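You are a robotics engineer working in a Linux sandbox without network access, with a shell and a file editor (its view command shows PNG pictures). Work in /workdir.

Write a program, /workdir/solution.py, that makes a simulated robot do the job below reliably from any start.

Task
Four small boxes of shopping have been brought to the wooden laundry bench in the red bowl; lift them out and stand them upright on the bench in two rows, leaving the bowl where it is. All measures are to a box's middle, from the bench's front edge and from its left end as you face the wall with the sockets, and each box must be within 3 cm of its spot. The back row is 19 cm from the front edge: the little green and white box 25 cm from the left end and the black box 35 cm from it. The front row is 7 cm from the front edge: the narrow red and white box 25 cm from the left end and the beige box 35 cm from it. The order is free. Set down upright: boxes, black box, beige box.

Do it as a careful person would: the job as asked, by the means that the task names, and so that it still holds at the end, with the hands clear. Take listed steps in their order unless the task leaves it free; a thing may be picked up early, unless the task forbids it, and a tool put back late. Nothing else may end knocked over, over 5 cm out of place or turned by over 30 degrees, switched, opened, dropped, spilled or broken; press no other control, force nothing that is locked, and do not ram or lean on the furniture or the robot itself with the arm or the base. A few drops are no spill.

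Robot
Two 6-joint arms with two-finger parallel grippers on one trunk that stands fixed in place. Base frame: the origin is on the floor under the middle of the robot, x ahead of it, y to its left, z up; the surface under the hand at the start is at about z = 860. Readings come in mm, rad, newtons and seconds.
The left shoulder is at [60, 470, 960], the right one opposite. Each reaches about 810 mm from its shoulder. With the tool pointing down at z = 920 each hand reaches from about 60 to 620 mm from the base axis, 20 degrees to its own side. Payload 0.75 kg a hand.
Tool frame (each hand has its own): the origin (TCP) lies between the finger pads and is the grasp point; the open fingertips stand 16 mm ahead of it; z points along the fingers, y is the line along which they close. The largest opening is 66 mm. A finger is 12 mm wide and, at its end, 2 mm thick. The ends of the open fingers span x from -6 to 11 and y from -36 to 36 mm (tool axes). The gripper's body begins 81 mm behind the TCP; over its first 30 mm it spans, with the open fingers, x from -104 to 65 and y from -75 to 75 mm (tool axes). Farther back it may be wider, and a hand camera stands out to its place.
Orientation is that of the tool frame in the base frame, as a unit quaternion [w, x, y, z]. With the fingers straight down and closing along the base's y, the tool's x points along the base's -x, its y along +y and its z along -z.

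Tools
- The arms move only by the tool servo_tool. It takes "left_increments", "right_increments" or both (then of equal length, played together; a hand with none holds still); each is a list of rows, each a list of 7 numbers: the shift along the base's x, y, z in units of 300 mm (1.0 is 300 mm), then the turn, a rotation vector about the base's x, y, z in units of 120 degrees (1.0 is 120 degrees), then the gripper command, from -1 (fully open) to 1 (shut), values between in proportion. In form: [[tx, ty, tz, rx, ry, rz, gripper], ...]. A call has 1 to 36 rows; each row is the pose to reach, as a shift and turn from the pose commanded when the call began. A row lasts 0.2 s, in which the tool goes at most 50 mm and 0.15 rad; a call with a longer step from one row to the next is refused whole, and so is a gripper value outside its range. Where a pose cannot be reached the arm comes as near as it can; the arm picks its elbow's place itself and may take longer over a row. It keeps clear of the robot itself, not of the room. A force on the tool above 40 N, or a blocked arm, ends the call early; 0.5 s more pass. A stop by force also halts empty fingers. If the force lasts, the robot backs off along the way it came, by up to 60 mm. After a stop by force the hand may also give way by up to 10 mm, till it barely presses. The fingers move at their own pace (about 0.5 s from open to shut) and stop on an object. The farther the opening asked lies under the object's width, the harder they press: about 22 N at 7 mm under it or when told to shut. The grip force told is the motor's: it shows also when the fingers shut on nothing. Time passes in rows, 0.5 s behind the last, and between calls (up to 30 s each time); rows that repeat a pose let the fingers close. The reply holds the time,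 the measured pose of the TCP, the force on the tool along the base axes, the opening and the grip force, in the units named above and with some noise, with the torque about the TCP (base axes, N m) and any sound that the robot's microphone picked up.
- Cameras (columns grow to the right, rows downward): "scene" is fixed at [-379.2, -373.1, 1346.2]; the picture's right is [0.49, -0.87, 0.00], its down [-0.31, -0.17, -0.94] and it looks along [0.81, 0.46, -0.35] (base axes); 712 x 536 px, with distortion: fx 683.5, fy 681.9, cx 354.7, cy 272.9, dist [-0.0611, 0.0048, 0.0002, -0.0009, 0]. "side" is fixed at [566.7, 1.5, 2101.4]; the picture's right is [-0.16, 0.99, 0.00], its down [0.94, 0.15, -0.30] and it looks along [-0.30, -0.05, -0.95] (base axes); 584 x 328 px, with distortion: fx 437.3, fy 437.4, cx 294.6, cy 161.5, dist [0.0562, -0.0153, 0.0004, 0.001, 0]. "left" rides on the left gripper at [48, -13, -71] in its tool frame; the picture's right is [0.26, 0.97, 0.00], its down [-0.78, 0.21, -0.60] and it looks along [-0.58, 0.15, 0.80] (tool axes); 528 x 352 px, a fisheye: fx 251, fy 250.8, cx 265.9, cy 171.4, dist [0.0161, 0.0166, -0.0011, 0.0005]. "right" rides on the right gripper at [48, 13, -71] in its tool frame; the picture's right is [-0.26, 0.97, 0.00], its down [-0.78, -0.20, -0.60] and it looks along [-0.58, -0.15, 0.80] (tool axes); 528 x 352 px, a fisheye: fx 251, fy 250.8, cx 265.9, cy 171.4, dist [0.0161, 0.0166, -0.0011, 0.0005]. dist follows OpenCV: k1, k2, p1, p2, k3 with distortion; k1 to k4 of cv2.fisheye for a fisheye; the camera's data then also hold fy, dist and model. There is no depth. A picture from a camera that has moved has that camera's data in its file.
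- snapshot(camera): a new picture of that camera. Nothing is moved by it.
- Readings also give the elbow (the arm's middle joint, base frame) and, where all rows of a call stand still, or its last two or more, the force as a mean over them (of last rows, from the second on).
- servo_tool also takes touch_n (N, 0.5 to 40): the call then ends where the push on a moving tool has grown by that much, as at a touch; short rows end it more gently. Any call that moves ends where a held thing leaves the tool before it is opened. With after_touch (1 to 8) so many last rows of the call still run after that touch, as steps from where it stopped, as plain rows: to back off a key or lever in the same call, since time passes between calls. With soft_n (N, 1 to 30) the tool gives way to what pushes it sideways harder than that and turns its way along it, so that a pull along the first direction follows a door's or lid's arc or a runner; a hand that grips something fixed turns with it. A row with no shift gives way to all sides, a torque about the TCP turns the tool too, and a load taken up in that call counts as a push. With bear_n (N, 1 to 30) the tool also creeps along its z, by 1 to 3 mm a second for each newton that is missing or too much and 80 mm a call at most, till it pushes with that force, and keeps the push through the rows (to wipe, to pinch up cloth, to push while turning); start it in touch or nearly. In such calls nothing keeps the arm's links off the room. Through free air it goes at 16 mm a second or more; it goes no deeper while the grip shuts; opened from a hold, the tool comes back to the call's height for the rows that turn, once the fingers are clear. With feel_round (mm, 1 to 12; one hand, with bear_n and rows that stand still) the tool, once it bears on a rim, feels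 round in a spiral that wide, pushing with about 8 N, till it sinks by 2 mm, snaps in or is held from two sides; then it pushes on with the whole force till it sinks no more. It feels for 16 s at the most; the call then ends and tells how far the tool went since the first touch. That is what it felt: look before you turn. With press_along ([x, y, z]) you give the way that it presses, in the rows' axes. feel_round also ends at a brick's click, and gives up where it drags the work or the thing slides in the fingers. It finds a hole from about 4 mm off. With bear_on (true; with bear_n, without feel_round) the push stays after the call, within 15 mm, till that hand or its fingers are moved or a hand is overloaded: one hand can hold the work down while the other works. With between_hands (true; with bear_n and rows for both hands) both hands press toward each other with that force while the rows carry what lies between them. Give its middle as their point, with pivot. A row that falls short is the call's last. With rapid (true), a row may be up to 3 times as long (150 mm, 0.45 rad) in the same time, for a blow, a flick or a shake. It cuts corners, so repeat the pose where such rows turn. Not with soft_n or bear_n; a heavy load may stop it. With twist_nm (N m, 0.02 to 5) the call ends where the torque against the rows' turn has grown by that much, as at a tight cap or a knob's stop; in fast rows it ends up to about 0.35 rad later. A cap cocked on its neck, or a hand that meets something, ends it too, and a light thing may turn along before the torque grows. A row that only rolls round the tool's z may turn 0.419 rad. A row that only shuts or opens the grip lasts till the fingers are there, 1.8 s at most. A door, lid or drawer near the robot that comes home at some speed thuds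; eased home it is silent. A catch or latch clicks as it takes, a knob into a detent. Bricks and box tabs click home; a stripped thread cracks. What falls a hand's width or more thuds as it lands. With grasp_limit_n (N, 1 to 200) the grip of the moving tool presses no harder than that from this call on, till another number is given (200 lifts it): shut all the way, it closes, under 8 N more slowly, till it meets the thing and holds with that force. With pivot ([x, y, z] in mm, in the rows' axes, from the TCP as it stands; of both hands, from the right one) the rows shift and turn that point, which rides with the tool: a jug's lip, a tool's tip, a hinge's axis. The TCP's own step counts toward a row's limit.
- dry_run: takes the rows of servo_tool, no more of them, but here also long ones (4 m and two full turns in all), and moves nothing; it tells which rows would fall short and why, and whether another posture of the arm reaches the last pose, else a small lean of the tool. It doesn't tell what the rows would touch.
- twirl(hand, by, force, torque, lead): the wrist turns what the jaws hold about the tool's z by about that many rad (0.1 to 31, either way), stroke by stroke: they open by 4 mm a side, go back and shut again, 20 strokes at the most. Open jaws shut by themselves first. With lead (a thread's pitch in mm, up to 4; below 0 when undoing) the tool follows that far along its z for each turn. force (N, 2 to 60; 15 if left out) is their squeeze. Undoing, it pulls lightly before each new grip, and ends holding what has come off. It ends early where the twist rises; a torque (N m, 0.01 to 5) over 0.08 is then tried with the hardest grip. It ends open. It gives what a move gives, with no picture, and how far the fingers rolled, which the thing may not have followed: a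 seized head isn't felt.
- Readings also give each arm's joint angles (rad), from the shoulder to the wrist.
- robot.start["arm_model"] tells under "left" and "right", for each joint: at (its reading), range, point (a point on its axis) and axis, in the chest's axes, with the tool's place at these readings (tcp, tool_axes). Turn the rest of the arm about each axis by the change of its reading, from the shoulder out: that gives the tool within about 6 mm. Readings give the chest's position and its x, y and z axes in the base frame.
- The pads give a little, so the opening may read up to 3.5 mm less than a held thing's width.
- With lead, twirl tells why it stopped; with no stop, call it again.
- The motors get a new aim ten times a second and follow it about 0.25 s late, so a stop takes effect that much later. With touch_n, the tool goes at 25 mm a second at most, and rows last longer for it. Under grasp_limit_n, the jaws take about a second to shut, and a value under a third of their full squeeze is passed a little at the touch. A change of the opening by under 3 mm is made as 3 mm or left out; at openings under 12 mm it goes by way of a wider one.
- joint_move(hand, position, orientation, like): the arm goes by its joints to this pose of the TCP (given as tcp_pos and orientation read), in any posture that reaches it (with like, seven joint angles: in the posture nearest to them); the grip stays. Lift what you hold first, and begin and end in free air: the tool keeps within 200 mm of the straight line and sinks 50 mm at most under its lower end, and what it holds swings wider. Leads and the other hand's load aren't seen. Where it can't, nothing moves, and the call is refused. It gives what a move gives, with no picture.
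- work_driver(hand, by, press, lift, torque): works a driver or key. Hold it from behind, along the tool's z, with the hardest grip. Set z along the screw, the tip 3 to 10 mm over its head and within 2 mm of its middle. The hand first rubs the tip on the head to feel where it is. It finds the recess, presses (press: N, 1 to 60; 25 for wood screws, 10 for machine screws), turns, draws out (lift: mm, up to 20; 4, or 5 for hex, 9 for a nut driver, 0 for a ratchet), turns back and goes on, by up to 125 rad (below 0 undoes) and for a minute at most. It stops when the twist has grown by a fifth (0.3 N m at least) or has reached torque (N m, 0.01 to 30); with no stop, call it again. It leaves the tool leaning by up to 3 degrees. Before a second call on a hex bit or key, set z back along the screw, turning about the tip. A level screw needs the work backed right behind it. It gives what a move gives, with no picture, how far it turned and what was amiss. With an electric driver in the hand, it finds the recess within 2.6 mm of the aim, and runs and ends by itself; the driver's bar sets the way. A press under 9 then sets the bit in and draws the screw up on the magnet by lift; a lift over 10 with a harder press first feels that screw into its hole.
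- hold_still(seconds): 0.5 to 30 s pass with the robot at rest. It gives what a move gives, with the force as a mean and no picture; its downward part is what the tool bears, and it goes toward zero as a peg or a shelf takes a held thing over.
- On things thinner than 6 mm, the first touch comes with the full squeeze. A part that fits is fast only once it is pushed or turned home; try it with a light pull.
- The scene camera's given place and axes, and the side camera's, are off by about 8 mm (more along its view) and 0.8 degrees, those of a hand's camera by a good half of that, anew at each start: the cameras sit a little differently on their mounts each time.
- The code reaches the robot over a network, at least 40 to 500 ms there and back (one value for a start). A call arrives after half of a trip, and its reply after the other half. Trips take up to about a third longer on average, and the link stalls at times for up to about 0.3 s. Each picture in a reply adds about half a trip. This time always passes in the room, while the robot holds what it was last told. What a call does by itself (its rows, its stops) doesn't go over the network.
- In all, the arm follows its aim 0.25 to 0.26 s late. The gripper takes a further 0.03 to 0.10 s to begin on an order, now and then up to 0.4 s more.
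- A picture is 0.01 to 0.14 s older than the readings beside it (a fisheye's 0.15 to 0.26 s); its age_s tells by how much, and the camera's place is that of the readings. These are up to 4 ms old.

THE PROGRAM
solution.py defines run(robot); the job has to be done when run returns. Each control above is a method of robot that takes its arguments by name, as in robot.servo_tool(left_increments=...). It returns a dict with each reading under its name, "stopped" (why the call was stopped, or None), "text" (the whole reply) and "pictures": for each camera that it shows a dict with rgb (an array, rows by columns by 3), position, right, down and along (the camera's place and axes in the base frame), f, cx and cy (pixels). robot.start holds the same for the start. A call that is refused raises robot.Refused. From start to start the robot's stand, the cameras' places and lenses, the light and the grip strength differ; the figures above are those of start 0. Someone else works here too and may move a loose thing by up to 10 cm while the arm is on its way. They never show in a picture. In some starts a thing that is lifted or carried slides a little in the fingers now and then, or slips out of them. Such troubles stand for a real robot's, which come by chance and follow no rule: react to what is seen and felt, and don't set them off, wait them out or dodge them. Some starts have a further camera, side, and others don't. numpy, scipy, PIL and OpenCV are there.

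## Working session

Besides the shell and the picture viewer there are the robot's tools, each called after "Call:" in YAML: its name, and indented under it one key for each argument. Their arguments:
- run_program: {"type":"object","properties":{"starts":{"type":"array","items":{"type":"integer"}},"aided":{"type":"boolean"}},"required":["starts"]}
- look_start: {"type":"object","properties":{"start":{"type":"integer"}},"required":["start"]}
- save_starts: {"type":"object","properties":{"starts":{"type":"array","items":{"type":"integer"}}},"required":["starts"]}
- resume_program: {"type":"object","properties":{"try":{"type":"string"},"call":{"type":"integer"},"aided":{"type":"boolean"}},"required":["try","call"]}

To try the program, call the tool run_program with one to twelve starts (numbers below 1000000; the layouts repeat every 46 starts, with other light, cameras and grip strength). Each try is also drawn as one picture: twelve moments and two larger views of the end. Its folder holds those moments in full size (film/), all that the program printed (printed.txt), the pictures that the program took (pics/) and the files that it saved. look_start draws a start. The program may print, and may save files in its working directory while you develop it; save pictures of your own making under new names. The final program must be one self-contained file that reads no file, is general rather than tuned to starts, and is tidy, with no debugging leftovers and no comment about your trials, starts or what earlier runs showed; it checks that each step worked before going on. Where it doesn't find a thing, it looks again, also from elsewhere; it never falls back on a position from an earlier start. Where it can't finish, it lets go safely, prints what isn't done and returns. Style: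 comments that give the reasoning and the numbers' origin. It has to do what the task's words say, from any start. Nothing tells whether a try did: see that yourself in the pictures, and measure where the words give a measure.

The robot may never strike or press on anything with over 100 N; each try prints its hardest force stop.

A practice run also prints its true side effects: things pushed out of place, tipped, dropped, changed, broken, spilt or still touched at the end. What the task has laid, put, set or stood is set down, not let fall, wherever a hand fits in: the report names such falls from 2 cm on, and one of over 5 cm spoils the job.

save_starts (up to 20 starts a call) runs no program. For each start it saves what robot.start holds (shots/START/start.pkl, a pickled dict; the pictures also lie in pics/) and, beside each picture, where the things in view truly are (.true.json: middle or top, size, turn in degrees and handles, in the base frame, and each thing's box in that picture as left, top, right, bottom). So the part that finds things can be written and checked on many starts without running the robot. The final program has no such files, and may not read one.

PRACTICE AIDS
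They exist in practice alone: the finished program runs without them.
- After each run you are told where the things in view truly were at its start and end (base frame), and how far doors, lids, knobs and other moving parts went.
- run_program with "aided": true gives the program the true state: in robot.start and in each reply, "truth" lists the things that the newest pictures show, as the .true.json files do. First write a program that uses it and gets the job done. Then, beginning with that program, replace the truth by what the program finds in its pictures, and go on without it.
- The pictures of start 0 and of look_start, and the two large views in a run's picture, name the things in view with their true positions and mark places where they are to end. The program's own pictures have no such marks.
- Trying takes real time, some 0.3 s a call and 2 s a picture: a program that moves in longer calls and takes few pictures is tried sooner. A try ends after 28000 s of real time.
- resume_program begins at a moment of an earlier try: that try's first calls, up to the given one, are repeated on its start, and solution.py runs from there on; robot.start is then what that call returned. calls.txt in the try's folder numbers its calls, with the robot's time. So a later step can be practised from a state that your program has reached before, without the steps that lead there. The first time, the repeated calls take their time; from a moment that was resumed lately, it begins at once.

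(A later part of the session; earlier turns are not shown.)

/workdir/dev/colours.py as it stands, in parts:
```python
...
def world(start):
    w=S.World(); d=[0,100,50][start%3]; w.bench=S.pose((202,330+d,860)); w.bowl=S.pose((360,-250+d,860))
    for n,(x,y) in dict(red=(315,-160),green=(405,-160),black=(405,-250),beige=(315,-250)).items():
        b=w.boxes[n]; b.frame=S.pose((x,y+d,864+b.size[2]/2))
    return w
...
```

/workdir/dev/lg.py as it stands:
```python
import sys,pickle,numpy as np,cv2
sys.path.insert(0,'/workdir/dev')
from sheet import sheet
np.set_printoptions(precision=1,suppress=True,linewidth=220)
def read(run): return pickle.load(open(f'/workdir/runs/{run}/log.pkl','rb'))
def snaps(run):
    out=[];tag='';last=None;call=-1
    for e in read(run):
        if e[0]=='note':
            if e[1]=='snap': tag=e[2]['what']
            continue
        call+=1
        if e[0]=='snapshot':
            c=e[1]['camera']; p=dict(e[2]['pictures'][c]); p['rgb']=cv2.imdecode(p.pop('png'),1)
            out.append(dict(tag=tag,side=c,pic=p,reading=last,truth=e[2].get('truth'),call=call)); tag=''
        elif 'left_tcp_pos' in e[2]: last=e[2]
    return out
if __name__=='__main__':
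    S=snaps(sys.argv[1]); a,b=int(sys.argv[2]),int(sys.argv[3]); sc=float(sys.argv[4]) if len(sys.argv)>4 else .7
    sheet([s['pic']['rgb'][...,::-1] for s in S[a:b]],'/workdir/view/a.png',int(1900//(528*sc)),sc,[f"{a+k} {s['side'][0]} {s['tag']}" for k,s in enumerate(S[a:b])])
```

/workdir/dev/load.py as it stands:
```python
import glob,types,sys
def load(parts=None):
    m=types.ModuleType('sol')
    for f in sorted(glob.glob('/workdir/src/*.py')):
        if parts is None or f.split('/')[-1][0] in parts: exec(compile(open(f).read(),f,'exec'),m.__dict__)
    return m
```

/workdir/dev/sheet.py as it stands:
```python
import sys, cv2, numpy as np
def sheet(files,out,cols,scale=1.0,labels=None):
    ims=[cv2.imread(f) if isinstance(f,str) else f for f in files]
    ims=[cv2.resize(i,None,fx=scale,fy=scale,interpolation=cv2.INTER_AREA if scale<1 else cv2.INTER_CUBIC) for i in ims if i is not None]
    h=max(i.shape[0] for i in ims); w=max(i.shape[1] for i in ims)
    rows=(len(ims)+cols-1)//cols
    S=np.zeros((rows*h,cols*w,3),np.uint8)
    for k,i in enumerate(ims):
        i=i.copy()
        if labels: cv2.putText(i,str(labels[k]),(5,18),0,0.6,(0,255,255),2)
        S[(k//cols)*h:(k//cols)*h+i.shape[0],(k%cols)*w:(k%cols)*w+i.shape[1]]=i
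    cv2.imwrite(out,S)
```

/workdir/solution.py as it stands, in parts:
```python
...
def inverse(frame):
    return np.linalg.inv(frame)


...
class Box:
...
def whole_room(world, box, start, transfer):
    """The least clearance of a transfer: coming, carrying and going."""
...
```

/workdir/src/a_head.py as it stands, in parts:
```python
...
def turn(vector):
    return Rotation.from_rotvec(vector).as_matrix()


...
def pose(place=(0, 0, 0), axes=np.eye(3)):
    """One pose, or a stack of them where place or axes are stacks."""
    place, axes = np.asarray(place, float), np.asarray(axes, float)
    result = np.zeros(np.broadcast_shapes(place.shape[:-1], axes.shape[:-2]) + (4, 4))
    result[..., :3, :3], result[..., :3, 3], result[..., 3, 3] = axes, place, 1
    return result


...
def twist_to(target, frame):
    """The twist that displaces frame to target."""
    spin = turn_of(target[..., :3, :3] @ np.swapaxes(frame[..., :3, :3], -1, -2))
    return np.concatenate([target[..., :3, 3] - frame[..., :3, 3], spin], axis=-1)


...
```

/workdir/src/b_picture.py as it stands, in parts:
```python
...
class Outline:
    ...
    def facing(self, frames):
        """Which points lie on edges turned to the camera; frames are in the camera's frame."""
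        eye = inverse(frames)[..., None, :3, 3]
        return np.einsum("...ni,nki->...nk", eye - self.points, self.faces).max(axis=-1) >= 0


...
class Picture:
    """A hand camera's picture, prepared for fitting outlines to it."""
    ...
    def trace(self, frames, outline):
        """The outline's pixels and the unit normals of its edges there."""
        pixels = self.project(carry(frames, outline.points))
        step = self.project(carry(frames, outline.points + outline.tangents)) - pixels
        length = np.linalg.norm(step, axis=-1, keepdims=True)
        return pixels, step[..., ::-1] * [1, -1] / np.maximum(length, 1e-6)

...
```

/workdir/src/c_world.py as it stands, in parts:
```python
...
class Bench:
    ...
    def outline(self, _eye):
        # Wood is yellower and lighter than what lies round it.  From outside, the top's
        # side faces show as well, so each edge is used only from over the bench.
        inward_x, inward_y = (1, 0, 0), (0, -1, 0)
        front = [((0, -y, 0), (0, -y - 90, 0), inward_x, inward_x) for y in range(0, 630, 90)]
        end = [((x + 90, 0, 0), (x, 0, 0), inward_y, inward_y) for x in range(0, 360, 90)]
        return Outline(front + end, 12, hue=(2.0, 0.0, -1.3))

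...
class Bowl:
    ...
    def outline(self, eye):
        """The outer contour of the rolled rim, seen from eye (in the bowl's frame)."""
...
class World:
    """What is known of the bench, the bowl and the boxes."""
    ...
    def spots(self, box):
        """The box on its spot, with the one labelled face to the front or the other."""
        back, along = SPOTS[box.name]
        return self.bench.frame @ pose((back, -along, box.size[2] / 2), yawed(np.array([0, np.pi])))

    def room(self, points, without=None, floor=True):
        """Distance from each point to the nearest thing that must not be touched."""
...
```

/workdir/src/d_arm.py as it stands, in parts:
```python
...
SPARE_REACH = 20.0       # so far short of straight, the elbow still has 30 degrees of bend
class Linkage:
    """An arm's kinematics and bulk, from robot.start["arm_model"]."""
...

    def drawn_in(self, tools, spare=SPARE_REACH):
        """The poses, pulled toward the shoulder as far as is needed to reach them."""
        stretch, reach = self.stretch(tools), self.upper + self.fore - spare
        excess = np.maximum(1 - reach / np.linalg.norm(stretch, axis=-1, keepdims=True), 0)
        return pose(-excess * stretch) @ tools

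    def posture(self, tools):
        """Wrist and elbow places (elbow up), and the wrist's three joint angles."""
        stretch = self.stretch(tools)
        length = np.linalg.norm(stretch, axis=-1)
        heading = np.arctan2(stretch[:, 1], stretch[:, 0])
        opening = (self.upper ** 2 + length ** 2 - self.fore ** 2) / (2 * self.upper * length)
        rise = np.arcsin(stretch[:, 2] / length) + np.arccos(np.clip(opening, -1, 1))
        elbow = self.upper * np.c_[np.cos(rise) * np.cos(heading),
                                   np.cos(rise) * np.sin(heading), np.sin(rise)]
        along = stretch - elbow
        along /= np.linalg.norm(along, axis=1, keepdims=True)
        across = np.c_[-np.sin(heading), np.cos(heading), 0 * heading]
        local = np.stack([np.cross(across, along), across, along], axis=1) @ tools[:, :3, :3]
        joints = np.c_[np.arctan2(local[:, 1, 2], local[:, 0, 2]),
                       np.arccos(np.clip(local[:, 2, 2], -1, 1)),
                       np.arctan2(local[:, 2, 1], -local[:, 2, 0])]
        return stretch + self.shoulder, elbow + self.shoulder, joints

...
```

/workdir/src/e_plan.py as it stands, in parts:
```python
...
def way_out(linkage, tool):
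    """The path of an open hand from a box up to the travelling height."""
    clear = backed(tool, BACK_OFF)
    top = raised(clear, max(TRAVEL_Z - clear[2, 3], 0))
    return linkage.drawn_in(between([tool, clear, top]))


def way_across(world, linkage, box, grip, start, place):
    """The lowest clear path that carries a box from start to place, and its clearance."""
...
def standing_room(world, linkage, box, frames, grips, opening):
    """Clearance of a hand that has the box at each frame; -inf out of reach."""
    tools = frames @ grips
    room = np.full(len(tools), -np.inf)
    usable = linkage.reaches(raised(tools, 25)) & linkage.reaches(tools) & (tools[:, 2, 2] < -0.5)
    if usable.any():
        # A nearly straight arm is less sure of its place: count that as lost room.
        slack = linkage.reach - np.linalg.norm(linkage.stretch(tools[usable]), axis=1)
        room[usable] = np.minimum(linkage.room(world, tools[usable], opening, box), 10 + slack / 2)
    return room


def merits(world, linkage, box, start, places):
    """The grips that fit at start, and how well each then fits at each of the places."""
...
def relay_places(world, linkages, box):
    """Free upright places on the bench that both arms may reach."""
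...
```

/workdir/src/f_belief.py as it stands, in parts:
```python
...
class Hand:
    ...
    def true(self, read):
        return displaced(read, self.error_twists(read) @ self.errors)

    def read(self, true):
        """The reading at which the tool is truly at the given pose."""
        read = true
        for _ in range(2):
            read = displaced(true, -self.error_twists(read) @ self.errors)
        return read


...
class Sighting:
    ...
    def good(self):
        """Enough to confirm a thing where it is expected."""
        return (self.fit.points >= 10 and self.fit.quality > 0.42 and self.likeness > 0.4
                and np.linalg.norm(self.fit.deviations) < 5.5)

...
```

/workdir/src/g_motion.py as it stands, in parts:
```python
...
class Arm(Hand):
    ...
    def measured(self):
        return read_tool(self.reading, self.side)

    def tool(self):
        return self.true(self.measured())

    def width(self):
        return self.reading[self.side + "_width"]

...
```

```bash
cd /workdir; cat > dev/plandiag.py <<'EOF'
import sys,pickle,time,itertools
sys.path.insert(0,'/workdir/dev')
from load import *
import numpy as np
S=load('abcde')
np.set_printoptions(precision=0,suppress=True,linewidth=200)
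st=pickle.load(open('shots/0/start.pkl','rb'))
L=[S.Linkage(h,st) for h in('left','right')]
def desc(T):
    y=T[:3,1]; yaw=np.degrees(np.arctan2(-y[0],y[1])); lean=np.degrees(np.arcsin(-T[2,0]))
    return f'{T[:3,3]} yaw {yaw:.0f} lean {lean:.0f}'
d=100
w=S.World(); w.bench.frame=S.pose((201,330+d,860)); w.bowl.frame=S.pose((360,-250+d,860)); B={b.name:b for b in w.boxes}
for n,(x,y) in dict(red=(315,-160),green=(405,-160),black=(405,-250),beige=(315,-250)).items():
    b=B[n]; b.frame=S.pose((x,y+d,864+b.size[2]/2))
for n in sys.argv[1].split(',')[:-1]: B[n].frame=w.spots(B[n])[0]
b=B[sys.argv[1].split(',')[-1]]; start=b.frame
places=S.relay_places(w,L,b)
onward=np.vstack([S.merits(w,l,b,sp,places)[1] for l in L for sp in w.spots(b)]).max(0)
for l in L:
    grips,table=S.merits(w,l,b,start,places)
    for (g,op),row in zip(grips,table):
        t=np.minimum(row,onward); k=np.argmax(t)
        if not np.isfinite(t[k]): print(l.side,desc(start@g),'no place'); continue
        p=places[k]
        r0=l.room(w,S.way_out(l,start@g),op,b); ac=S.way_across(w,l,b,g,start,p)[1]
        b.frame=p; r1=l.room(w,S.way_out(l,p@g),op,b); b.frame=start
        print(l.side,desc(start@g),'take %.0f out %.0f across %.0f | set %.0f out %.0f onward %.0f'%(r0[0],r0.min(),ac,r1[0],r1.min(),onward[k]),desc(p@g))
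EOF
python3 dev/plandiag.py black,red,green;echo; python3 dev/plandiag.py black,red,green,beige
```

```text
right [405. -60. 922.] yaw -90 lean -15 no place
right [405. -60. 922.] yaw 90 lean -0 no place
right [405. -60. 922.] yaw 90 lean 5 no place
right [405. -60. 922.] yaw 90 lean 10 take 17 out 17 across -1 | set 9 out 2 onward 6 [256.  80. 918.] yaw 75 lean 10
right [405. -60. 912.] yaw 90 lean 10 take 7 out 7 across -5 | set 8 out -10 onward 6 [256.  80. 908.] yaw 90 lean 10
right [405. -60. 922.] yaw 90 lean 15 take 21 out 21 across 8 | set 20 out 8 onward 13 [256.  95. 918.] yaw 75 lean 15
right [405. -60. 912.] yaw 90 lean 15 take 11 out 11 across 5 | set 18 out -6 onward 13 [256.  95. 908.] yaw 90 lean 15
right [405. -60. 922.] yaw 90 lean 20 take 27 out 27 across 11 | set 13 out 0 onward 13 [256.  95. 918.] yaw 75 lean 20
right [405. -60. 912.] yaw 90 lean 20 take 17 out 17 across -0 | set 17 out -14 onward 13 [256.  95. 908.] yaw 90 lean 20
right [405. -60. 922.] yaw 90 lean 25 take 26 out 26 across -4 | set 12 out -16 onward 13 [256.  95. 918.] yaw 90 lean 25
right [405. -60. 912.] yaw 90 lean 25 take 19 out 19 across 9 | set 9 out 7 onward 3 [256. 110. 908.] yaw 30 lean 25
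right [405. -60. 922.] yaw 90 lean 30 take 23 out 23 across 7 | set 7 out 5 onward 3 [256. 110. 918.] yaw 30 lean 30
right [405. -60. 912.] yaw 90 lean 30 take 15 out 15 across 7 | set 8 out 4 onward 3 [256. 110. 908.] yaw 30 lean 30
right [405. -60. 922.] yaw 90 lean 35 take 19 out 19 across 9 | set 9 out 9 onward 11 [256.  80. 918.] yaw -0 lean 35
right [405. -60. 912.] yaw 90 lean 35 take 10 out 10 across 5 | set 8 out 3 onward 3 [256. 110. 908.] yaw 30 lean 35
right [405. -60. 922.] yaw 90 lean 40 take 14 out 14 across 12 | set 12 out 12 onward 11 [256.  80. 918.] yaw -0 lean 40
right [405. -60. 922.] yaw 90 lean 45 take 9 out 9 across 9 | set 10 out 10 onward 2 [256. 110. 918.] yaw 15 lean 45

left [ 315. -150.  952.] yaw -90 lean 40 take 34 out 7 across 20 | set 14 out 12 onward 12 [256.  65. 948.] yaw -45 lean 40
left [ 315. -150.  942.] yaw -90 lean 40 take 32 out 1 across 22 | set 13 out 13 onward 8 [256.  80. 938.] yaw -15 lean 40
left [ 315. -150.  952.] yaw -90 lean 45 take 30 out -5 across 22 | set 15 out 15 onward 4 [256.  65. 948.] yaw -30 lean 45
left [ 315. -150.  942.] yaw -90 lean 45 take 21 out -12 across 21 | set 13 out 13 onward 8 [256.  80. 938.] yaw -15 lean 45
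right [ 315. -150.  952.] yaw -90 lean -15 take 20 out 20 across -6 | set 13 out 13 onward 15 [286.  80. 948.] yaw -90 lean -15
right [ 315. -150.  942.] yaw -90 lean -15 no place
right [ 315. -150.  952.] yaw -90 lean -10 take 33 out 33 across -7 | set 18 out 18 onward 14 [256.  65. 948.] yaw -90 lean -10
right [ 315. -150.  942.] yaw -90 lean -10 take 26 out 26 across -8 | set 10 out 10 onward 14 [256.  65. 938.] yaw -75 lean -10
right [ 315. -150.  952.] yaw -90 lean -5 take 45 out 45 across -8 | set 11 out 10 onward 14 [256.  50. 948.] yaw -90 lean -5
right [ 315. -150.  942.] yaw -90 lean -5 take 38 out 38 across -8 | set 9 out 9 onward 14 [256.  50. 938.] yaw -75 lean -5
right [ 315. -150.  952.] yaw -90 lean -0 no place
right [ 315. -150.  942.] yaw -90 lean -0 no place
right [ 315. -150.  952.] yaw -90 lean 5 no place
right [ 315. -150.  942.] yaw -90 lean 5 no place
right [ 315. -150.  952.] yaw -90 lean 10 no place
right [ 315. -150.  942.] yaw -90 lean 10 no place
right [ 315. -150.  952.] yaw -90 lean 15 no place
right [ 315. -150.  942.] yaw -90 lean 15 no place
right [ 315. -150.  952.] yaw -90 lean 20 no place
right [ 315. -150.  942.] yaw -90 lean 20 no place
right [ 315. -150.  952.] yaw -90 lean 25 no place
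right [ 315. -150.  942.] yaw -90 lean 25 no place
right [ 315. -150.  952.] yaw -90 lean 30 no place
right [ 315. -150.  942.] yaw -90 lean 30 no place
right [ 315. -150.  952.] yaw -90 lean 35 no place
right [ 315. -150.  942.] yaw -90 lean 35 no place
right [ 315. -150.  952.] yaw -90 lean 40 no place
right [ 315. -150.  942.] yaw -90 lean 40 no place
right [ 315. -150.  942.] yaw -90 lean 45 no place
right [ 315. -150.  952.] yaw 90 lean -15 no place
right [ 315. -150.  942.] yaw 90 lean -15 no place
right [ 315. -150.  952.] yaw 90 lean -10 no place
right [ 315. -150.  942.] yaw 90 lean -10 no place
right [ 315. -150.  952.] yaw 90 lean -5 no place
right [ 315. -150.  942.] yaw 90 lean -5 no place
right [ 315. -150.  952.] yaw 90 lean -0 no place
right [ 315. -150.  942.] yaw 90 lean -0 no place
right [ 315. -150.  952.] yaw 90 lean 5 no place
right [ 315. -150.  942.] yaw 90 lean 5 no place
right [ 315. -150.  952.] yaw 90 lean 10 no place
right [ 315. -150.  942.] yaw 90 lean 10 take 36 out 36 across -8 | set 14 out 13 onward 15 [256.  80. 938.] yaw 60 lean 10
right [ 315. -150.  952.] yaw 90 lean 15 take 43 out 43 across -7 | set 15 out 15 onward 15 [256.  95. 948.] yaw 75 lean 15
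right [ 315. -150.  942.] yaw 90 lean 15 take 35 out 35 across -1 | set 18 out 18 onward 13 [256.  95. 938.] yaw 60 lean 15
right [ 315. -150.  952.] yaw 90 lean 20 take 41 out 41 across 8 | set 18 out 18 onward 13 [256.  95. 948.] yaw 60 lean 20
right [ 315. -150.  942.] yaw 90 lean 20 take 34 out 34 across 11 | set 11 out 6 onward 15 [256.  95. 938.] yaw 75 lean 20
right [ 315. -150.  952.] yaw 90 lean 25 take 40 out 39 across 7 | set 15 out 15 onward 4 [316. 110. 948.] yaw 60 lean 25
right [ 315. -150.  942.] yaw 90 lean 25 take 34 out 34 across 7 | set 10 out -1 onward 15 [256.  95. 938.] yaw 75 lean 25
right [ 315. -150.  952.] yaw 90 lean 30 take 39 out 29 across 13 | set 13 out 10 onward 4 [316. 110. 948.] yaw 60 lean 30
right [ 315. -150.  942.] yaw 90 lean 30 take 34 out 24 across 2 | set 13 out 13 onward 5 [256.  80. 938.] yaw -0 lean 30
right [ 315. -150.  952.] yaw 90 lean 35 take 38 out 18 across 4 | set 17 out 17 onward 5 [256.  80. 948.] yaw -0 lean 35
right [ 315. -150.  942.] yaw 90 lean 35 take 35 out 13 across 9 | set 13 out 13 onward 5 [256.  80. 938.] yaw -0 lean 35
right [ 315. -150.  952.] yaw 90 lean 40 take 34 out 7 across 10 | set 18 out 18 onward 5 [256.  80. 948.] yaw -0 lean 40
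right [ 315. -150.  942.] yaw 90 lean 40 take 32 out 1 across 15 | set 15 out 15 onward 5 [256.  80. 938.] yaw -0 lean 40
right [ 315. -150.  952.] yaw 90 lean 45 take 30 out -5 across 17 | set 20 out 20 onward 5 [256.  80. 948.] yaw -0 lean 45
right [ 315. -150.  942.] yaw 90 lean 45 take 21 out -12 across 17 | set 17 out 17 onward 5 [256.  80. 938.] yaw -0 lean 45
```

```bash
cd /workdir; python3 - <<'EOF'
s=open('/workdir/src/d_arm.py').read()
a=s.index("    def drawn_in"); b=s.index("    def posture")
s=s[:a]+'''    def leant_in(self, tools, spare=SPARE_REACH):
        """The poses, with the wrist swung toward the shoulder as far as the reach demands."""
        line, fingers = tools[..., :3, 3] - self.shoulder, tools[..., :3, 2]
        length = np.linalg.norm(line, axis=-1)
        reach = self.upper + self.fore - spare
        allowed = (length ** 2 + self.hand ** 2 - reach ** 2) / (2 * length * self.hand)
        angle = np.arccos((fingers * line).sum(axis=-1) / length)
        excess = np.maximum(angle - np.arccos(np.clip(allowed, -1, 1)), 0)
        spin = np.cross(fingers, line) * (excess / length / np.sin(angle))[..., None]
        return pose(tools[..., :3, 3], turn(spin) @ tools[..., :3, :3])

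'''+s[b:]
open('/workdir/src/d_arm.py','w').write(s)
EOF
sed -i 's/drawn_in/leant_in/g' src/*.py; sed -i 's/linkage.reaches(raised(tools, 25)) & linkage.reaches(tools)/linkage.reaches(backed(tools, 25)) \& linkage.reaches(tools)/' src/e_plan.py
python3 dev/plantest.py black,red,green,beige
```

```text
d 0
   black right room 19.2 [ 405. -250.  952.] yaw -90 lean -5 -> [391. -20. 948.] yaw -90 lean -5 op 66.0 0.2s
   red right room 22.0 [ 315. -160.  962.] yaw 90 lean 20 -> [271.  80. 958.] yaw 90 lean 20 op 66.0 0.3s
   green right room 16.7 [ 405. -160.  922.] yaw 90 lean 10 -> [286.  -5. 918.] yaw 60 lean 10 op 51.0 2.7s
   green left room 16.6 [286.  -5. 908.] yaw 60 lean -0 -> [391.  80. 908.] yaw -90 lean -0 op 51.0 0.3s
   beige right room 21.7 [ 315. -250.  942.] yaw 90 lean -10 -> [271. -20. 938.] yaw 90 lean -10 op 56.0 0.2s
d 50
   black right room 22.0 [ 405. -200.  952.] yaw 90 lean 15 -> [256.  75. 948.] yaw 90 lean 15 op 66.0 2.1s
   black left room 22.0 [256.  75. 938.] yaw -90 lean 15 -> [391.  30. 938.] yaw -90 lean 15 op 66.0 0.2s
   red right room 22.0 [ 315. -110.  972.] yaw 90 lean 35 -> [271. 130. 968.] yaw 90 lean 35 op 66.0 0.3s
   green right room 16.7 [ 405. -110.  922.] yaw 90 lean 10 -> [286.  45. 918.] yaw 60 lean 10 op 51.0 2.4s
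   green left room 16.6 [286.  45. 908.] yaw 60 lean -0 -> [391. 130. 908.] yaw -90 lean -0 op 51.0 0.3s
   beige right room 21.7 [ 315. -200.  952.] yaw -90 lean -5 -> [271.  30. 948.] yaw -90 lean -5 op 56.0 0.2s
d 100
   black right room 20.2 [ 405. -150.  952.] yaw 90 lean 25 -> [271. 110. 948.] yaw 60 lean 25 op 66.0 2.2s
   black left room 22.0 [271. 110. 938.] yaw -120 lean 15 -> [391.  80. 938.] yaw -90 lean 15 op 66.0 0.2s
   red right room 22.0 [315. -60. 962.] yaw 90 lean 25 -> [256. 110. 958.] yaw 60 lean 25 op 66.0 3.4s
   red left room 22.0 [256. 110. 958.] yaw -120 lean 15 -> [271. 180. 958.] yaw -90 lean 15 op 66.0 0.3s
   green right room 8.2 [405. -60. 922.] yaw 90 lean 15 -> [256.  95. 918.] yaw 75 lean 15 op 51.0 1.8s
   green left room 21.2 [256.  95. 918.] yaw 75 lean -5 -> [391. 180. 918.] yaw 90 lean -5 op 51.0 0.3s
   beige right room 17.9 [ 315. -150.  952.] yaw -90 lean -10 -> [256.  65. 948.] yaw -90 lean -10 op 56.0 1.6s
   beige left room 22.0 [256.  65. 948.] yaw -90 lean 5 -> [271.  80. 948.] yaw -90 lean 5 op 56.0 0.2s
```

```bash
cd /workdir; cat > dev/logger.py <<'EOF'


# ---- development logging
import pickle as _pickle, traceback as _tb, sys as _sys
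_LOG=[]
def NOTE(tag,**k): _LOG.append(('note',tag,k))
def _slim(r):
    r=dict(r); r['pictures']={c:{**{k:v for k,v in p.items() if k!='rgb'},'png':cv2.imencode('.png',p['rgb'])[1]} for c,p in r.get('pictures',{}).items()}
    return r
class _Rec:
    def __init__(s,robot): s._r=robot; s.start=robot.start; s.Refused=robot.Refused; _LOG.append(('start',{},_slim(robot.start)))
    def __getattr__(s,n):
        f=getattr(s._r,n)
        def g(**k):
            r=f(**k); _LOG.append((n,k,_slim(r))); return r
        return g
_SIGHT=[]
def _wrap(cls,name,before=None,after=None):
    f=getattr(cls,name)
    def g(*a,**k):
        who=_sys._getframe(1).f_code.co_name
        if before: before(who,*a,**k)
        r=f(*a,**k)
        if after: after(who,r,*a,**k)
        return r
    setattr(cls,name,g)
def _stack():
    f=_sys._getframe(2); o=[]
    while f:
        if f.f_code.co_name not in('g','<genexpr>','look','_stack'): o.append(f.f_code.co_name)
        if f.f_code.co_name in('move','work'): break
        f=f.f_back
    return '<'.join(o[:2])
_wrap(Sighting,'__init__',after=lambda who,r,s,*a:_SIGHT.append((s.thing.name,int(s.fit.points),float(s.fit.quality),float(s.likeness),float(np.linalg.norm(s.fit.deviations)),who=='search',bool(s.good()))))
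def _looked(who,r,job,arm,*a):
    NOTE('look',where=_stack(),side=arm.side,seen=[t.name for t in r],sight=list(_SIGHT),frames={t.name:t.frame for t in job.world.things},tool=arm.tool(),mount=arm.mount,camera=arm.true(arm.looked_from)@arm.mount,errors=arm.errors.copy()); _SIGHT.clear()
_wrap(Job,'look',after=_looked)
_wrap(Arm,'step_to',after=lambda who,r,arm,T:NOTE('step',where=who,side=arm.side,miss=twist_to(arm.tool(),T),local=(twist_to(arm.tool(),T).reshape(2,3)@T[:3,:3]).ravel(),lead=twist_to(arm.command,arm.measured())))
_wrap(Job,'move',before=lambda who,job,box,tr:NOTE('transfer',box=box.name,side=tr.linkage.side,room=whole_room(job.world,box,box.frame,tr),take=box.frame@tr.grip,put=tr.place@tr.grip))
_wrap(Job,'seen_in_hand',after=lambda who,r,job,arm,box,held,*a:NOTE('hand',box=box.name,side=arm.side,before=held,after=r,tool=arm.tool(),mount=arm.mount,width=arm.width()))
_wrap(Stopped,'__init__',after=lambda who,r,s,*a:NOTE('stopped',why=str(a),where=who))
_run=run
def run(robot):
    try: _run(_Rec(robot))
    except Exception: print(_tb.format_exc())
    finally: _pickle.dump(_LOG,open('log.pkl','wb'))
EOF
cat > dev/build.sh <<'EOF'
#!/bin/bash
cd /workdir
if [ "$1" = final ]; then cat src/*.py > solution.py; else cat src/*.py dev/logger.py > solution.py; fi
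python3 -c "import solution" && wc -l solution.py; rm -rf __pycache__
EOF
chmod +x dev/build.sh; dev/build.sh
cat > dev/show.py <<'EOF'
import sys
sys.path.insert(0,'/workdir/dev')
from load import *
from lg import *
S=load('abcde')
NAMES={'black':'black dye box','red':'laces box','green':'floss box','beige':'plasters box'}
def desc(T):
    y=T[:3,1]; yaw=np.degrees(np.arctan2(-y[0],y[1])); lean=np.degrees(np.arcsin(np.clip(-T[2,0],-1,1)))
    return f'{T[:3,3].round()} y{yaw:.0f} l{lean:.0f}'
K=np.array([1,1,1,57.3,57.3,57.3])
def lines(run):
    truth={};snap=-1;call=-1;t=0
    for e in read(run):
        if e[0]!='note':
            call+=1; t=e[2].get('time',t)
            if e[0]=='snapshot': snap+=1
            fresh={x['name']:x for x in e[2].get('truth') or []}; truth.update(fresh)
            if e[2].get('stopped') or 'out of reach' in e[2].get('text',''): yield 'x',f"   !! call {call} {e[2].get('stopped')} {e[2]['text'][:150]!r}"
            if 'heard' in e[2].get('text','') or 'sound' in e[2].get('text',''): yield 'x',f"   !! call {call} "+str([l for l in e[2]['text'].split('\n') if 'sound' in l or 'heard' in l])
            continue
        k=e[2]
        if e[1]=='look':
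            o=''
            for n in k['seen']:
                f=k['frames'][n]
                if f is None: continue
                o+=f" {n}{(f[:2,3]-truth[NAMES[n]]['centre'][:2]).round()}" if n in NAMES and NAMES[n] in truth else f" {n}{f[:2,3].round()}"
            bad=' '.join(f"{'S' if x[5] else '?'}{x[0]}:{x[1]},q{x[2]:.2f},l{x[3]:.1f},d{x[4]:.0f}" for x in k['sight'] if (not x[6] and x[1]>20 and not x[5]) or (x[5] and x[6] and 'find' not in k['where']))
            yield 'l',f"  #{snap} {k['side'][0]} {k['where']}:{o} {bad}"
        if e[1]=='step': yield 's',f"      step {k['where']} miss {(k['local']*K).round(1)} dz {k['miss'][2]:.1f} lead {(k['lead']*K).round()}"
        if e[1]=='transfer': yield 't',f"[{call}] t={t:.0f} {k['box']} {k['side']} room {k['room']:.0f} {desc(k['take'])} -> {desc(k['put'])}"
        if e[1]=='hand':
            tr=truth.get(NAMES[k['box']]) if NAMES[k['box']] in fresh else None; f=k['tool']@k['after']
            yield 'h',f"  #{snap} hand w{k['width']} change {(S.twist_to(k['after'],k['before'])*K).round(1)} tilt {np.degrees(np.arccos(min(1,abs(f[2,2])))):.0f}"+(f" err {(f[:3,3]-tr['centre']).round()} truetilt {tr['tilt']}" if tr else '')
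        if e[1]=='stopped': yield 'x',f"   ** [{call}] {k['why']}"
    yield 'x',f'end t={t:.0f} calls {call} pictures {snap+1}'
def pics(run,ids,scale=.9,out='a'):
    L=read(run); ims=[];snap=-1; w=S.World(); 
    for i,e in enumerate(L):
        if e[0]=='snapshot':
            snap+=1
            if snap not in ids: continue
            p=dict(list(e[2]['pictures'].values())[0]); p['rgb']=cv2.imdecode(p['png'],1); P=S.Picture(p)
            im=(255*(p['rgb'][...,::-1]/255.)**.7).astype(np.uint8).copy()
            n=L[i+1] if i+1<len(L) else ('',)
            def draw(o,F,c):
                for x in P.trace(F,o)[0][o.facing(F)]: cv2.circle(im,(int(x[0]*16),int(x[1]*16)),16,c,-1,cv2.LINE_AA,4)
            if n[0]=='note' and n[1]=='look':
                k=n[2]
                for t in w.things:
                    f=k['frames'][t.name]
                    if f is not None: draw(t.outline((S.inverse(f)@k['camera'])[:3,3]),S.inverse(k['camera'])@f,(0,255,0) if t.name in k['seen'] else (255,0,255))
            if n[0]=='note' and n[1]=='hand': k=n[2]; draw(S.Box(k['box']).edges,S.inverse(k['mount'])@k['after'],(0,255,255))
            ims.append((im,snap))
    sheet([i for i,k in ims],f'/workdir/view/{out}.png',int(1910//(528*scale)),scale,[k for i,k in ims])
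if __name__=='__main__':
    if sys.argv[2]=='p':
        ids=[]
        for a in sys.argv[3].split(','): ids+=list(range(int(a.split('-')[0]),int(a.split('-')[-1])+1))
        pics(sys.argv[1],ids,float(sys.argv[4]) if len(sys.argv)>4 else .9)
    else:
        for kind,l in lines(sys.argv[1]):
            if kind in sys.argv[2]: print(l)
EOF
```

```text
1331 solution.py
```

Call:
run_program:
  starts: [30]
  aided: true

```text
start 30: the program ran to its end; ended at 323 s after 174 calls; force stops 0; side effects: none; picture: runs/006_start30/film.png
truly, at the start (base frame, mm): laces box middle [315.0, -160.0, 924.0], turned -90.0 degrees; laundry bench top [441.0, -570.0, 860.0], turned -90.0 degrees; floss box middle [405.0, -160.0, 899.0], turned -90.0 degrees; black dye box middle [405.0, -250.0, 914.0], turned -90.0 degrees; plasters box middle [315.0, -250.0, 914.0], turned -90.0 degrees; washing up bowl middle [360.0, -250.0, 935.0], turned 0.0 degrees; comb middle [520.0, -30.0, 862.0], turned -90.0 degrees; folded glasses middle [570.0, 190.0, 881.0], turned -90.0 degrees; rechargeable battery middle [565.0, -440.0, 885.0], turned -90.0 degrees; toothbrush middle [620.0, -243.0, 869.0], turned 180.0 degrees; wristwatch middle [620.0, 20.0, 865.0], turned -90.0 degrees; rechargeable battery middle [580.0, -480.0, 885.0], turned -90.0 degrees; laundry bench left top drawer middle [399.0, 25.0, 659.0], slid to 0.0 (shut 0.0, open 390.0); ultraviolet steriliser start button middle [707.0, -240.0, 900.0], slid to -0.0 (shut 0.0, open 3.0)
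truly, at the end (base frame, mm): laces box middle [269.0, 79.0, 920.0], turned -91.0 degrees; laundry bench top [441.0, -570.0, 860.0], turned -90.0 degrees; floss box middle [388.0, 81.0, 895.0], turned -90.0 degrees; black dye box middle [388.0, -18.0, 910.0], turned -90.0 degrees; plasters box middle [268.0, -19.0, 910.0], turned -90.0 degrees; washing up bowl middle [360.0, -250.0, 935.0], turned 0.0 degrees; rechargeable battery middle [565.0, -440.0, 885.0], turned -90.0 degrees; rechargeable battery middle [580.0, -480.0, 885.0], turned -90.0 degrees; comb middle [520.0, -30.0, 862.0], turned -90.0 degrees; folded glasses middle [570.0, 190.0, 881.0], turned -90.0 degrees; handkerchief middle [554.0, -615.0, 861.0], its own corners [[469.0, -526.0, 862.0], [465.0, -689.0, 862.0], [629.0, -699.0, 861.0], [634.0, -534.0, 862.0]], 100% lying open; toothbrush middle [620.0, -243.0, 869.0], turned 180.0 degrees; wristwatch middle [620.0, 20.0, 865.0], turned -90.0 degrees; electric toothbrush head middle [675.0, -675.0, 1065.0], turned to -0.0 degrees (shut 0.0, open 360.0)
truly, parts that move: laundry bench left top drawer slides from 0 (shut) to 390 (open) mm: 0 at the start, 0 to 0 on the way, 0 at the end; ultraviolet steriliser start button slides from 0 (shut) to 3 (open) mm: -0 at the start, -0 to -0 on the way, -0 at the end; bathroom door handle turns from 0 (shut) to 40 (open) degrees: -0 at the start, -0 to -0 on the way, -0 at the end; bathroom door turns from 0 (shut) to 100 (open) degrees: 92 at the start, 92 to 92 on the way, 92 at the end; battery charger contact lid turns from 0 (shut) to 160 (open) degrees: -0 at the start, -0 to -0 on the way, -0 at the end; ultraviolet steriliser lid turns from 0 (shut) to 100 (open) degrees: -0 at the start,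 -0 to -0 on the way, -0 at the end; ultrasonic cleaner start button slides from 0 (shut) to 3 (open) mm: -0 at the start, -0 to -0 on the way, -0 at the end; door latch bolt slides from 0 (shut) to 9 (open) mm: -0 at the start, -0 to -0 on the way, -0 at the end
Trying again: the right arm was stopped: stopped in row 7 (right hand): the held thing left the tool; the commanded pose is now the measured one.
Trying again: the right arm was stopped: stopped in row 8 (right hand): the held thing left the tool; the commanded pose is now the measured one.
Trying again: things have moved at the black box.
All four boxes stand on their spots.
```

```bash
cd /workdir; python3 dev/show.py 006_start30 tlhxs | cut -c1-190 | head -90
```

```text
  #0 l look_at<find_bench: bench[209. 340.] 
  #1 l look_at<find_bench: bench[207. 336.] 
  #2 l look_at<find_bench: bench[206. 336.] 
  #3 l look_at<find_bench: bench[206. 337.] 
  #4 r look_at<find_bowl: bowl[ 355. -250.] 
  #5 r look_at<find_bowl: bowl[ 363. -252.] black[ 2. -1.] red[ 2. -3.] green[ 2. -2.] beige[ 3. -3.] 
  #6 r look_at<find_bowl: bowl[ 362. -252.] black[ 2. -2.] red[ 3. -3.] green[ 2. -3.] beige[ 3. -3.] 
  #7 r look_at<find_bowl: bowl[ 362. -251.] bench[205. 330.] black[ 2. -1.] red[ 3. -1.] green[ 3. -2.] beige[ 3. -1.] 
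[18] t=38 black right room 19 [ 407. -251.  952.] y-90 l-5 -> [391. -22. 948.] y-91 l-5
  #8 r check_way<reach_for: bowl[ 362. -251.] black[ 2. -2.] red[ 3. -2.] beige[ 2. -1.] 
  #9 r check_way<reach_for: bowl[ 362. -251.] black[ 2. -2.] red[ 3. -2.] beige[ 2. -1.] 
      step reach_for miss [ 1.   0.1  0.3 -0.  -0.1  0.2] dz -0.2 lead [-1. -1.  8.  2. -1.  0.]
      step reach_for miss [-0.5 -0.2 -2.3 -0.1  0.3 -0.3] dz 2.3 lead [-1. -0.  6.  2. -1. -0.]
  #10 r check_way<reach_for: bowl[ 363. -251.] black[ 2. -2.] red[ 4. -2.] beige[ 3. -1.] 
      step reach_for miss [-1.2  0.9 -7.4 -1.1  0.7 -0. ] dz 7.3 lead [-1.  1. -1.  1.  0.  0.]
      step reach_for miss [-0.  -1.1 -3.6 -0.1  0.4 -0. ] dz 3.6 lead [-0.  2. -5.  1.  0.  0.]
      step reach_for miss [ 0.5  0.1 -0.2 -0.1 -0.1  0. ] dz 0.3 lead [-0.  1. -5.  1.  0.  0.]
  #11 r reach_for<move: black[ 2. -2.] red[ 4. -2.] beige[ 3. -2.] 
   !! call 31 stopped in row 7 (right hand): the held thing left the tool; the commanded pose is now the measured one 'time: 62.0\nleft_tcp_pos: [308.5, 426.8, 1109.1]\nleft_orientation: [0.
   ** [31] ('the right arm was stopped: stopped in row 7 (right hand): the held thing left the tool; the commanded pose is now the measured one',)
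[32] t=64 black right room 19 [ 407. -252.  952.] y-90 l-5 -> [392. -22. 948.] y-91 l-5
  #12 r check_way<reach_for: bowl[ 362. -252.] black[ 2. -0.] red[ 3. -2.] beige[ 2. -2.] 
  #13 r check_way<reach_for: bowl[ 363. -252.] black[ 2. -0.] red[ 3. -2.] beige[ 2. -2.] 
      step reach_for miss [ 0.   0.2 -0.4 -0.2  0.1  0.3] dz 0.4 lead [-0. -1.  6.  0. -1.  0.]
      step reach_for miss [-0.9 -0.3 -4.2 -0.4  0.2 -0.2] dz 4.1 lead [-0.  0.  2.  0. -0.  0.]
  #14 r check_way<reach_for: bowl[ 363. -252.] black[ 2. -0.] red[ 3. -2.] beige[ 2. -2.] 
      step reach_for miss [-0.1  0.4 -9.2 -1.3  0.5 -0.1] dz 9.2 lead [-1.  1. -7. -0.  1.  0.]
      step reach_for miss [ 1.1 -0.   2.1  0.1  0.1  0.2] dz -2.0 lead [-1.  0. -5. -1.  1.  0.]
      step reach_for miss [-1.  -1.2 -2.8  0.1 -0.  -0.2] dz 2.7 lead [ 1.  1. -8. -1.  1.  0.]
  #15 r reach_for<move: black[ 2. -0.] red[ 3. -2.] beige[ 2. -2.] 
   !! call 45 stopped in row 8 (right hand): the held thing left the tool; the commanded pose is now the measured one 'time: 82.7\nleft_tcp_pos: [308.4, 426.9, 1108.9]\nleft_orientation: [0.
   ** [45] ('the right arm was stopped: stopped in row 8 (right hand): the held thing left the tool; the commanded pose is now the measured one',)
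[46] t=85 black right room 19 [ 407. -252.  952.] y-90 l-5 -> [392. -23. 948.] y-91 l-5
  #16 r check_way<reach_for: bowl[ 363. -252.] black[ 2. -1.] red[ 3. -2.] beige[ 2. -2.] ?black:34,q0.07,l0.4,d0 Sblack:72,q0.78,l0.8,d1 Sblack:59,q0.74,l0.8,d4 Sblack:33,q0.59,l0.9,d1
   ** [48] ('things have moved at the black box',)
[49] t=89 black right room 13 [ 394. -238.  952.] y-99 l-5 -> [392. -23. 948.] y-91 l-5
  #17 r check_way<reach_for: bowl[ 363. -252.] black[ 2. -2.] red[ 3. -2.] green[ 3. -3.] beige[ 2. -2.] 
  #18 r check_way<reach_for: bowl[ 364. -252.] black[ 3. -2.] red[ 4. -2.] green[ 3. -2.] beige[ 3. -2.] 
      step reach_for miss [ 0.4  0.5  1.  -0.1 -0.1  0.2] dz -1.0 lead [-3. -1.  7.  1. -1.  0.]
      step reach_for miss [-0.4 -0.8 -2.2 -0.1 -0.   0.1] dz 2.2 lead [-3. -1.  4.  1. -1.  0.]
  #19 r check_way<reach_for: black[ 3. -2.] red[ 4. -2.] green[ 4. -2.] beige[ 3. -2.] 
      step reach_for miss [-1.2 -2.4 -4.9 -0.8  0.4 -0.1] dz 4.7 lead [ 0.  1. -0.  0. -0.  0.]
      step reach_for miss [ 0.9 -1.1 -5.7 -0.5  0.8 -0.2] dz 5.7 lead [ 1.  0. -6. -0.  1.  0.]
      step reach_for miss [ 1.7  0.2 -1.1 -0.1  0.1 -0.2] dz 1.2 lead [ 1. -1. -7. -0.  1. -0.]
  #20 r reach_for<move: black[ 3. -2.] red[ 4. -2.] green[ 4. -2.] beige[ 3. -2.] 
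  #21 hand w48.6 change [-3.9 -0.3  6.3 -0.  -3.   0.2] tilt 3 err [ 2. -6. -4.] truetilt 3
  #22 hand w48.6 change [ 3.2  0.2 -2.   0.   3.3 -0.1] tilt 3 err [ 3. -2. -1.] truetilt 5
      step set_down miss [-2.6 -0.   0.7 -0.  -0.2  0.1] dz -0.9 lead [-1.  2.  2.  0.  0.  0.]
      step set_down miss [ 1.3  1.  -4.5 -0.2  0.2  0. ] dz 4.6 lead [-2.  1. -2.  0.  0.  0.]
      step set_down miss [ 2.4 -0.2  5.1 -0.1  0.2  0.1] dz -4.9 lead [-2. -2.  2. -0.  1.  0.]
      step set_down miss [ 2.4 -1.1 -1.3  0.1  0.2 -0.5] dz 1.5 lead [-1. -4.  1. -0.  1. -0.]
  #23 r set_down<move: bench[205. 329.] black[ 3. -2.] red[ 3. -3.] 
[72] t=129 red right room 22 [ 318. -163.  962.] y91 l20 -> [273.  79. 958.] y90 l20
  #24 r check_way<reach_for: bowl[ 363. -253.] bench[204. 327.] red[ 3. -3.] green[ 3. -3.] 
  #25 r check_way<reach_for: bowl[ 363. -252.] bench[205. 327.] red[ 3. -2.] green[ 3. -3.] 
      step reach_for miss [ 1.6 -0.4  1.3 -0.4  0.4  0.3] dz -1.8 lead [-1. -2.  5.  2. -2. -0.]
      step reach_for miss [ 1.1  0.3 -2.2  0.3 -0.4 -0.2] dz 1.7 lead [-1.  0.  4.  2. -2. -0.]
  #26 r check_way<reach_for: red[ 3. -2.] green[ 3. -2.] 
      step reach_for miss [-1.4  2.2 -9.1  0.8 -0.9 -0.2] dz 9.0 lead [ 1.  2. -5.  1. -1. -0.]
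      step reach_for miss [-1.8 -0.7  0.4  0.2 -0.2 -0.1] dz 0.3 lead [ 0.  0. -6.  1. -1. -0.]
      step reach_for miss [ 0.2 -0.5 -0.8  0.1  0.1  0.1] dz 0.7 lead [-0.  0. -6.  1. -1. -0.]
  #27 r reach_for<move: red[ 3. -2.] green[ 3. -3.] 
  #28 hand w48.9 change [ 0.1 -0.  -1.2 -0.   0.   0. ] tilt 2 err [ 4. -2. -0.] truetilt 2
  #29 hand w48.9 change [-0.2 -0.   0.1  0.1 -0.1  0.2] tilt 4 err [ 5. -1.  1.] truetilt 4
      step set_down miss [ 1.1  0.3  3.3 -0.3  0.  -0.1] dz -3.5 lead [ 0. -1. 25.  4. -2. -0.]
      step set_down miss [ 0.3 -0.2  0.6 -0.1  0.  -0. ] dz -0.7 lead [ 0. -1. 23.  4. -2. -1.]
      step set_down miss [ 2.1 -0.4  1.8  0.  -0.1  0.3] dz -2.4 lead [-0.  1. 24.  4. -2. -0.]
      step set_down miss [-0.7 -0.3 -3.5  0.3 -0.6 -0.1] dz 3.6 lead [-1.  1. 18.  3. -2. -0.]
  #30 r set_down<move: bench[204. 329.] black[ 4. -3.] red[ 3. -1.] 
[97] t=173 green right room 10 [ 408. -163.  922.] y90 l5 -> [317.   8. 918.] y150 l5
  #31 r check_way<reach_for: bowl[ 363. -252.] bench[204. 329.] black[ 4. -3.] green[ 3. -3.] 
  #32 r check_way<reach_for: green[ 3. -3.] 
      step reach_for miss [ 0.3  0.8  2.4 -0.1  0.2  0.2] dz -2.4 lead [ 1. -0. 12.  2. -3.  0.]
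      step reach_for miss [-0.7 -0.8 -4.7  0.5 -0.4 -0.2] dz 4.8 lead [ 0. -1.  7.  2. -2. -0.]
  #33 r check_way<reach_for: green[ 3. -3.] 
      step reach_for miss [-1.5  0.5 -8.3  1.2 -0.8 -0.2] dz 8.4 lead [ 1. -1. -2.  1. -1. -0.]
      step reach_for miss [ 0.5  1.5 -2.2  0.1 -0.3 -0.1] dz 2.2 lead [ 2. -1. -4.  1. -1. -0.]
      step reach_for miss [ 1.2 -0.7 -1.  -0.2 -0.  -0.2] dz 0.9 lead [ 1.  1. -5.  1. -1. -0.]
  #34 r reach_for<move: green[ 3. -3.] 
  #35 hand w24.0 change [-0.1  0.1 -1.2  0.  -0.4 -0.3] tilt 2 err [ 3. -4. -0.] truetilt 2
  #36 hand w24.0 change [-0.3 -0.1 -0.3  0.   0.1  0. ] tilt 2 err [ 4. -3.  0.] truetilt 3
      step set_down miss [-1.1  0.4 16.  -1.8  0.2  0.1] dz -15.9 lead [ 2. -0. 20.  4. -1.  0.]
      step set_down miss [ 0.2 -0.1  0.6  0.  -0.1 -0. ] dz -0.6 lead [ 2. -0. 20.  4. -1.  0.]
      step set_down miss [ 0.2  0.3 -1.3  0.1 -0.1 -0.1] dz 1.3 lead [ 2.  0. 19.  4. -1. -0.]
      step set_down miss [ 0.3  0.5 -3.5  0.4 -0.1 -0.1] dz 3.5 lead [ 2.  1. 15.  3. -1. -0.]
  #37 r set_down<move: bench[204. 328.] black[ 4. -3.] red[ 3. -1.] green[ 3. -2.] 
[120] t=214 green left room 13 [316.   8. 908.] y-31 l-0 -> [393.  77. 908.] y-90 l-0
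  #38 l check_way<reach_for: bowl[ 362. -252.] bench[203. 329.] black[ 3. -3.] red[ 3. -1.] green[ 3. -2.] beige[ 1. -2.] 
  #39 l check_way<reach_for: bench[203. 329.] black[ 3. -3.] red[ 3. -1.] green[ 3. -2.] 
      step reach_for miss [-0.   0.3 -2.8  0.1 -0.   0.1] dz 2.8 lead [ 1. -2. -3.  0. -1. -0.]
```

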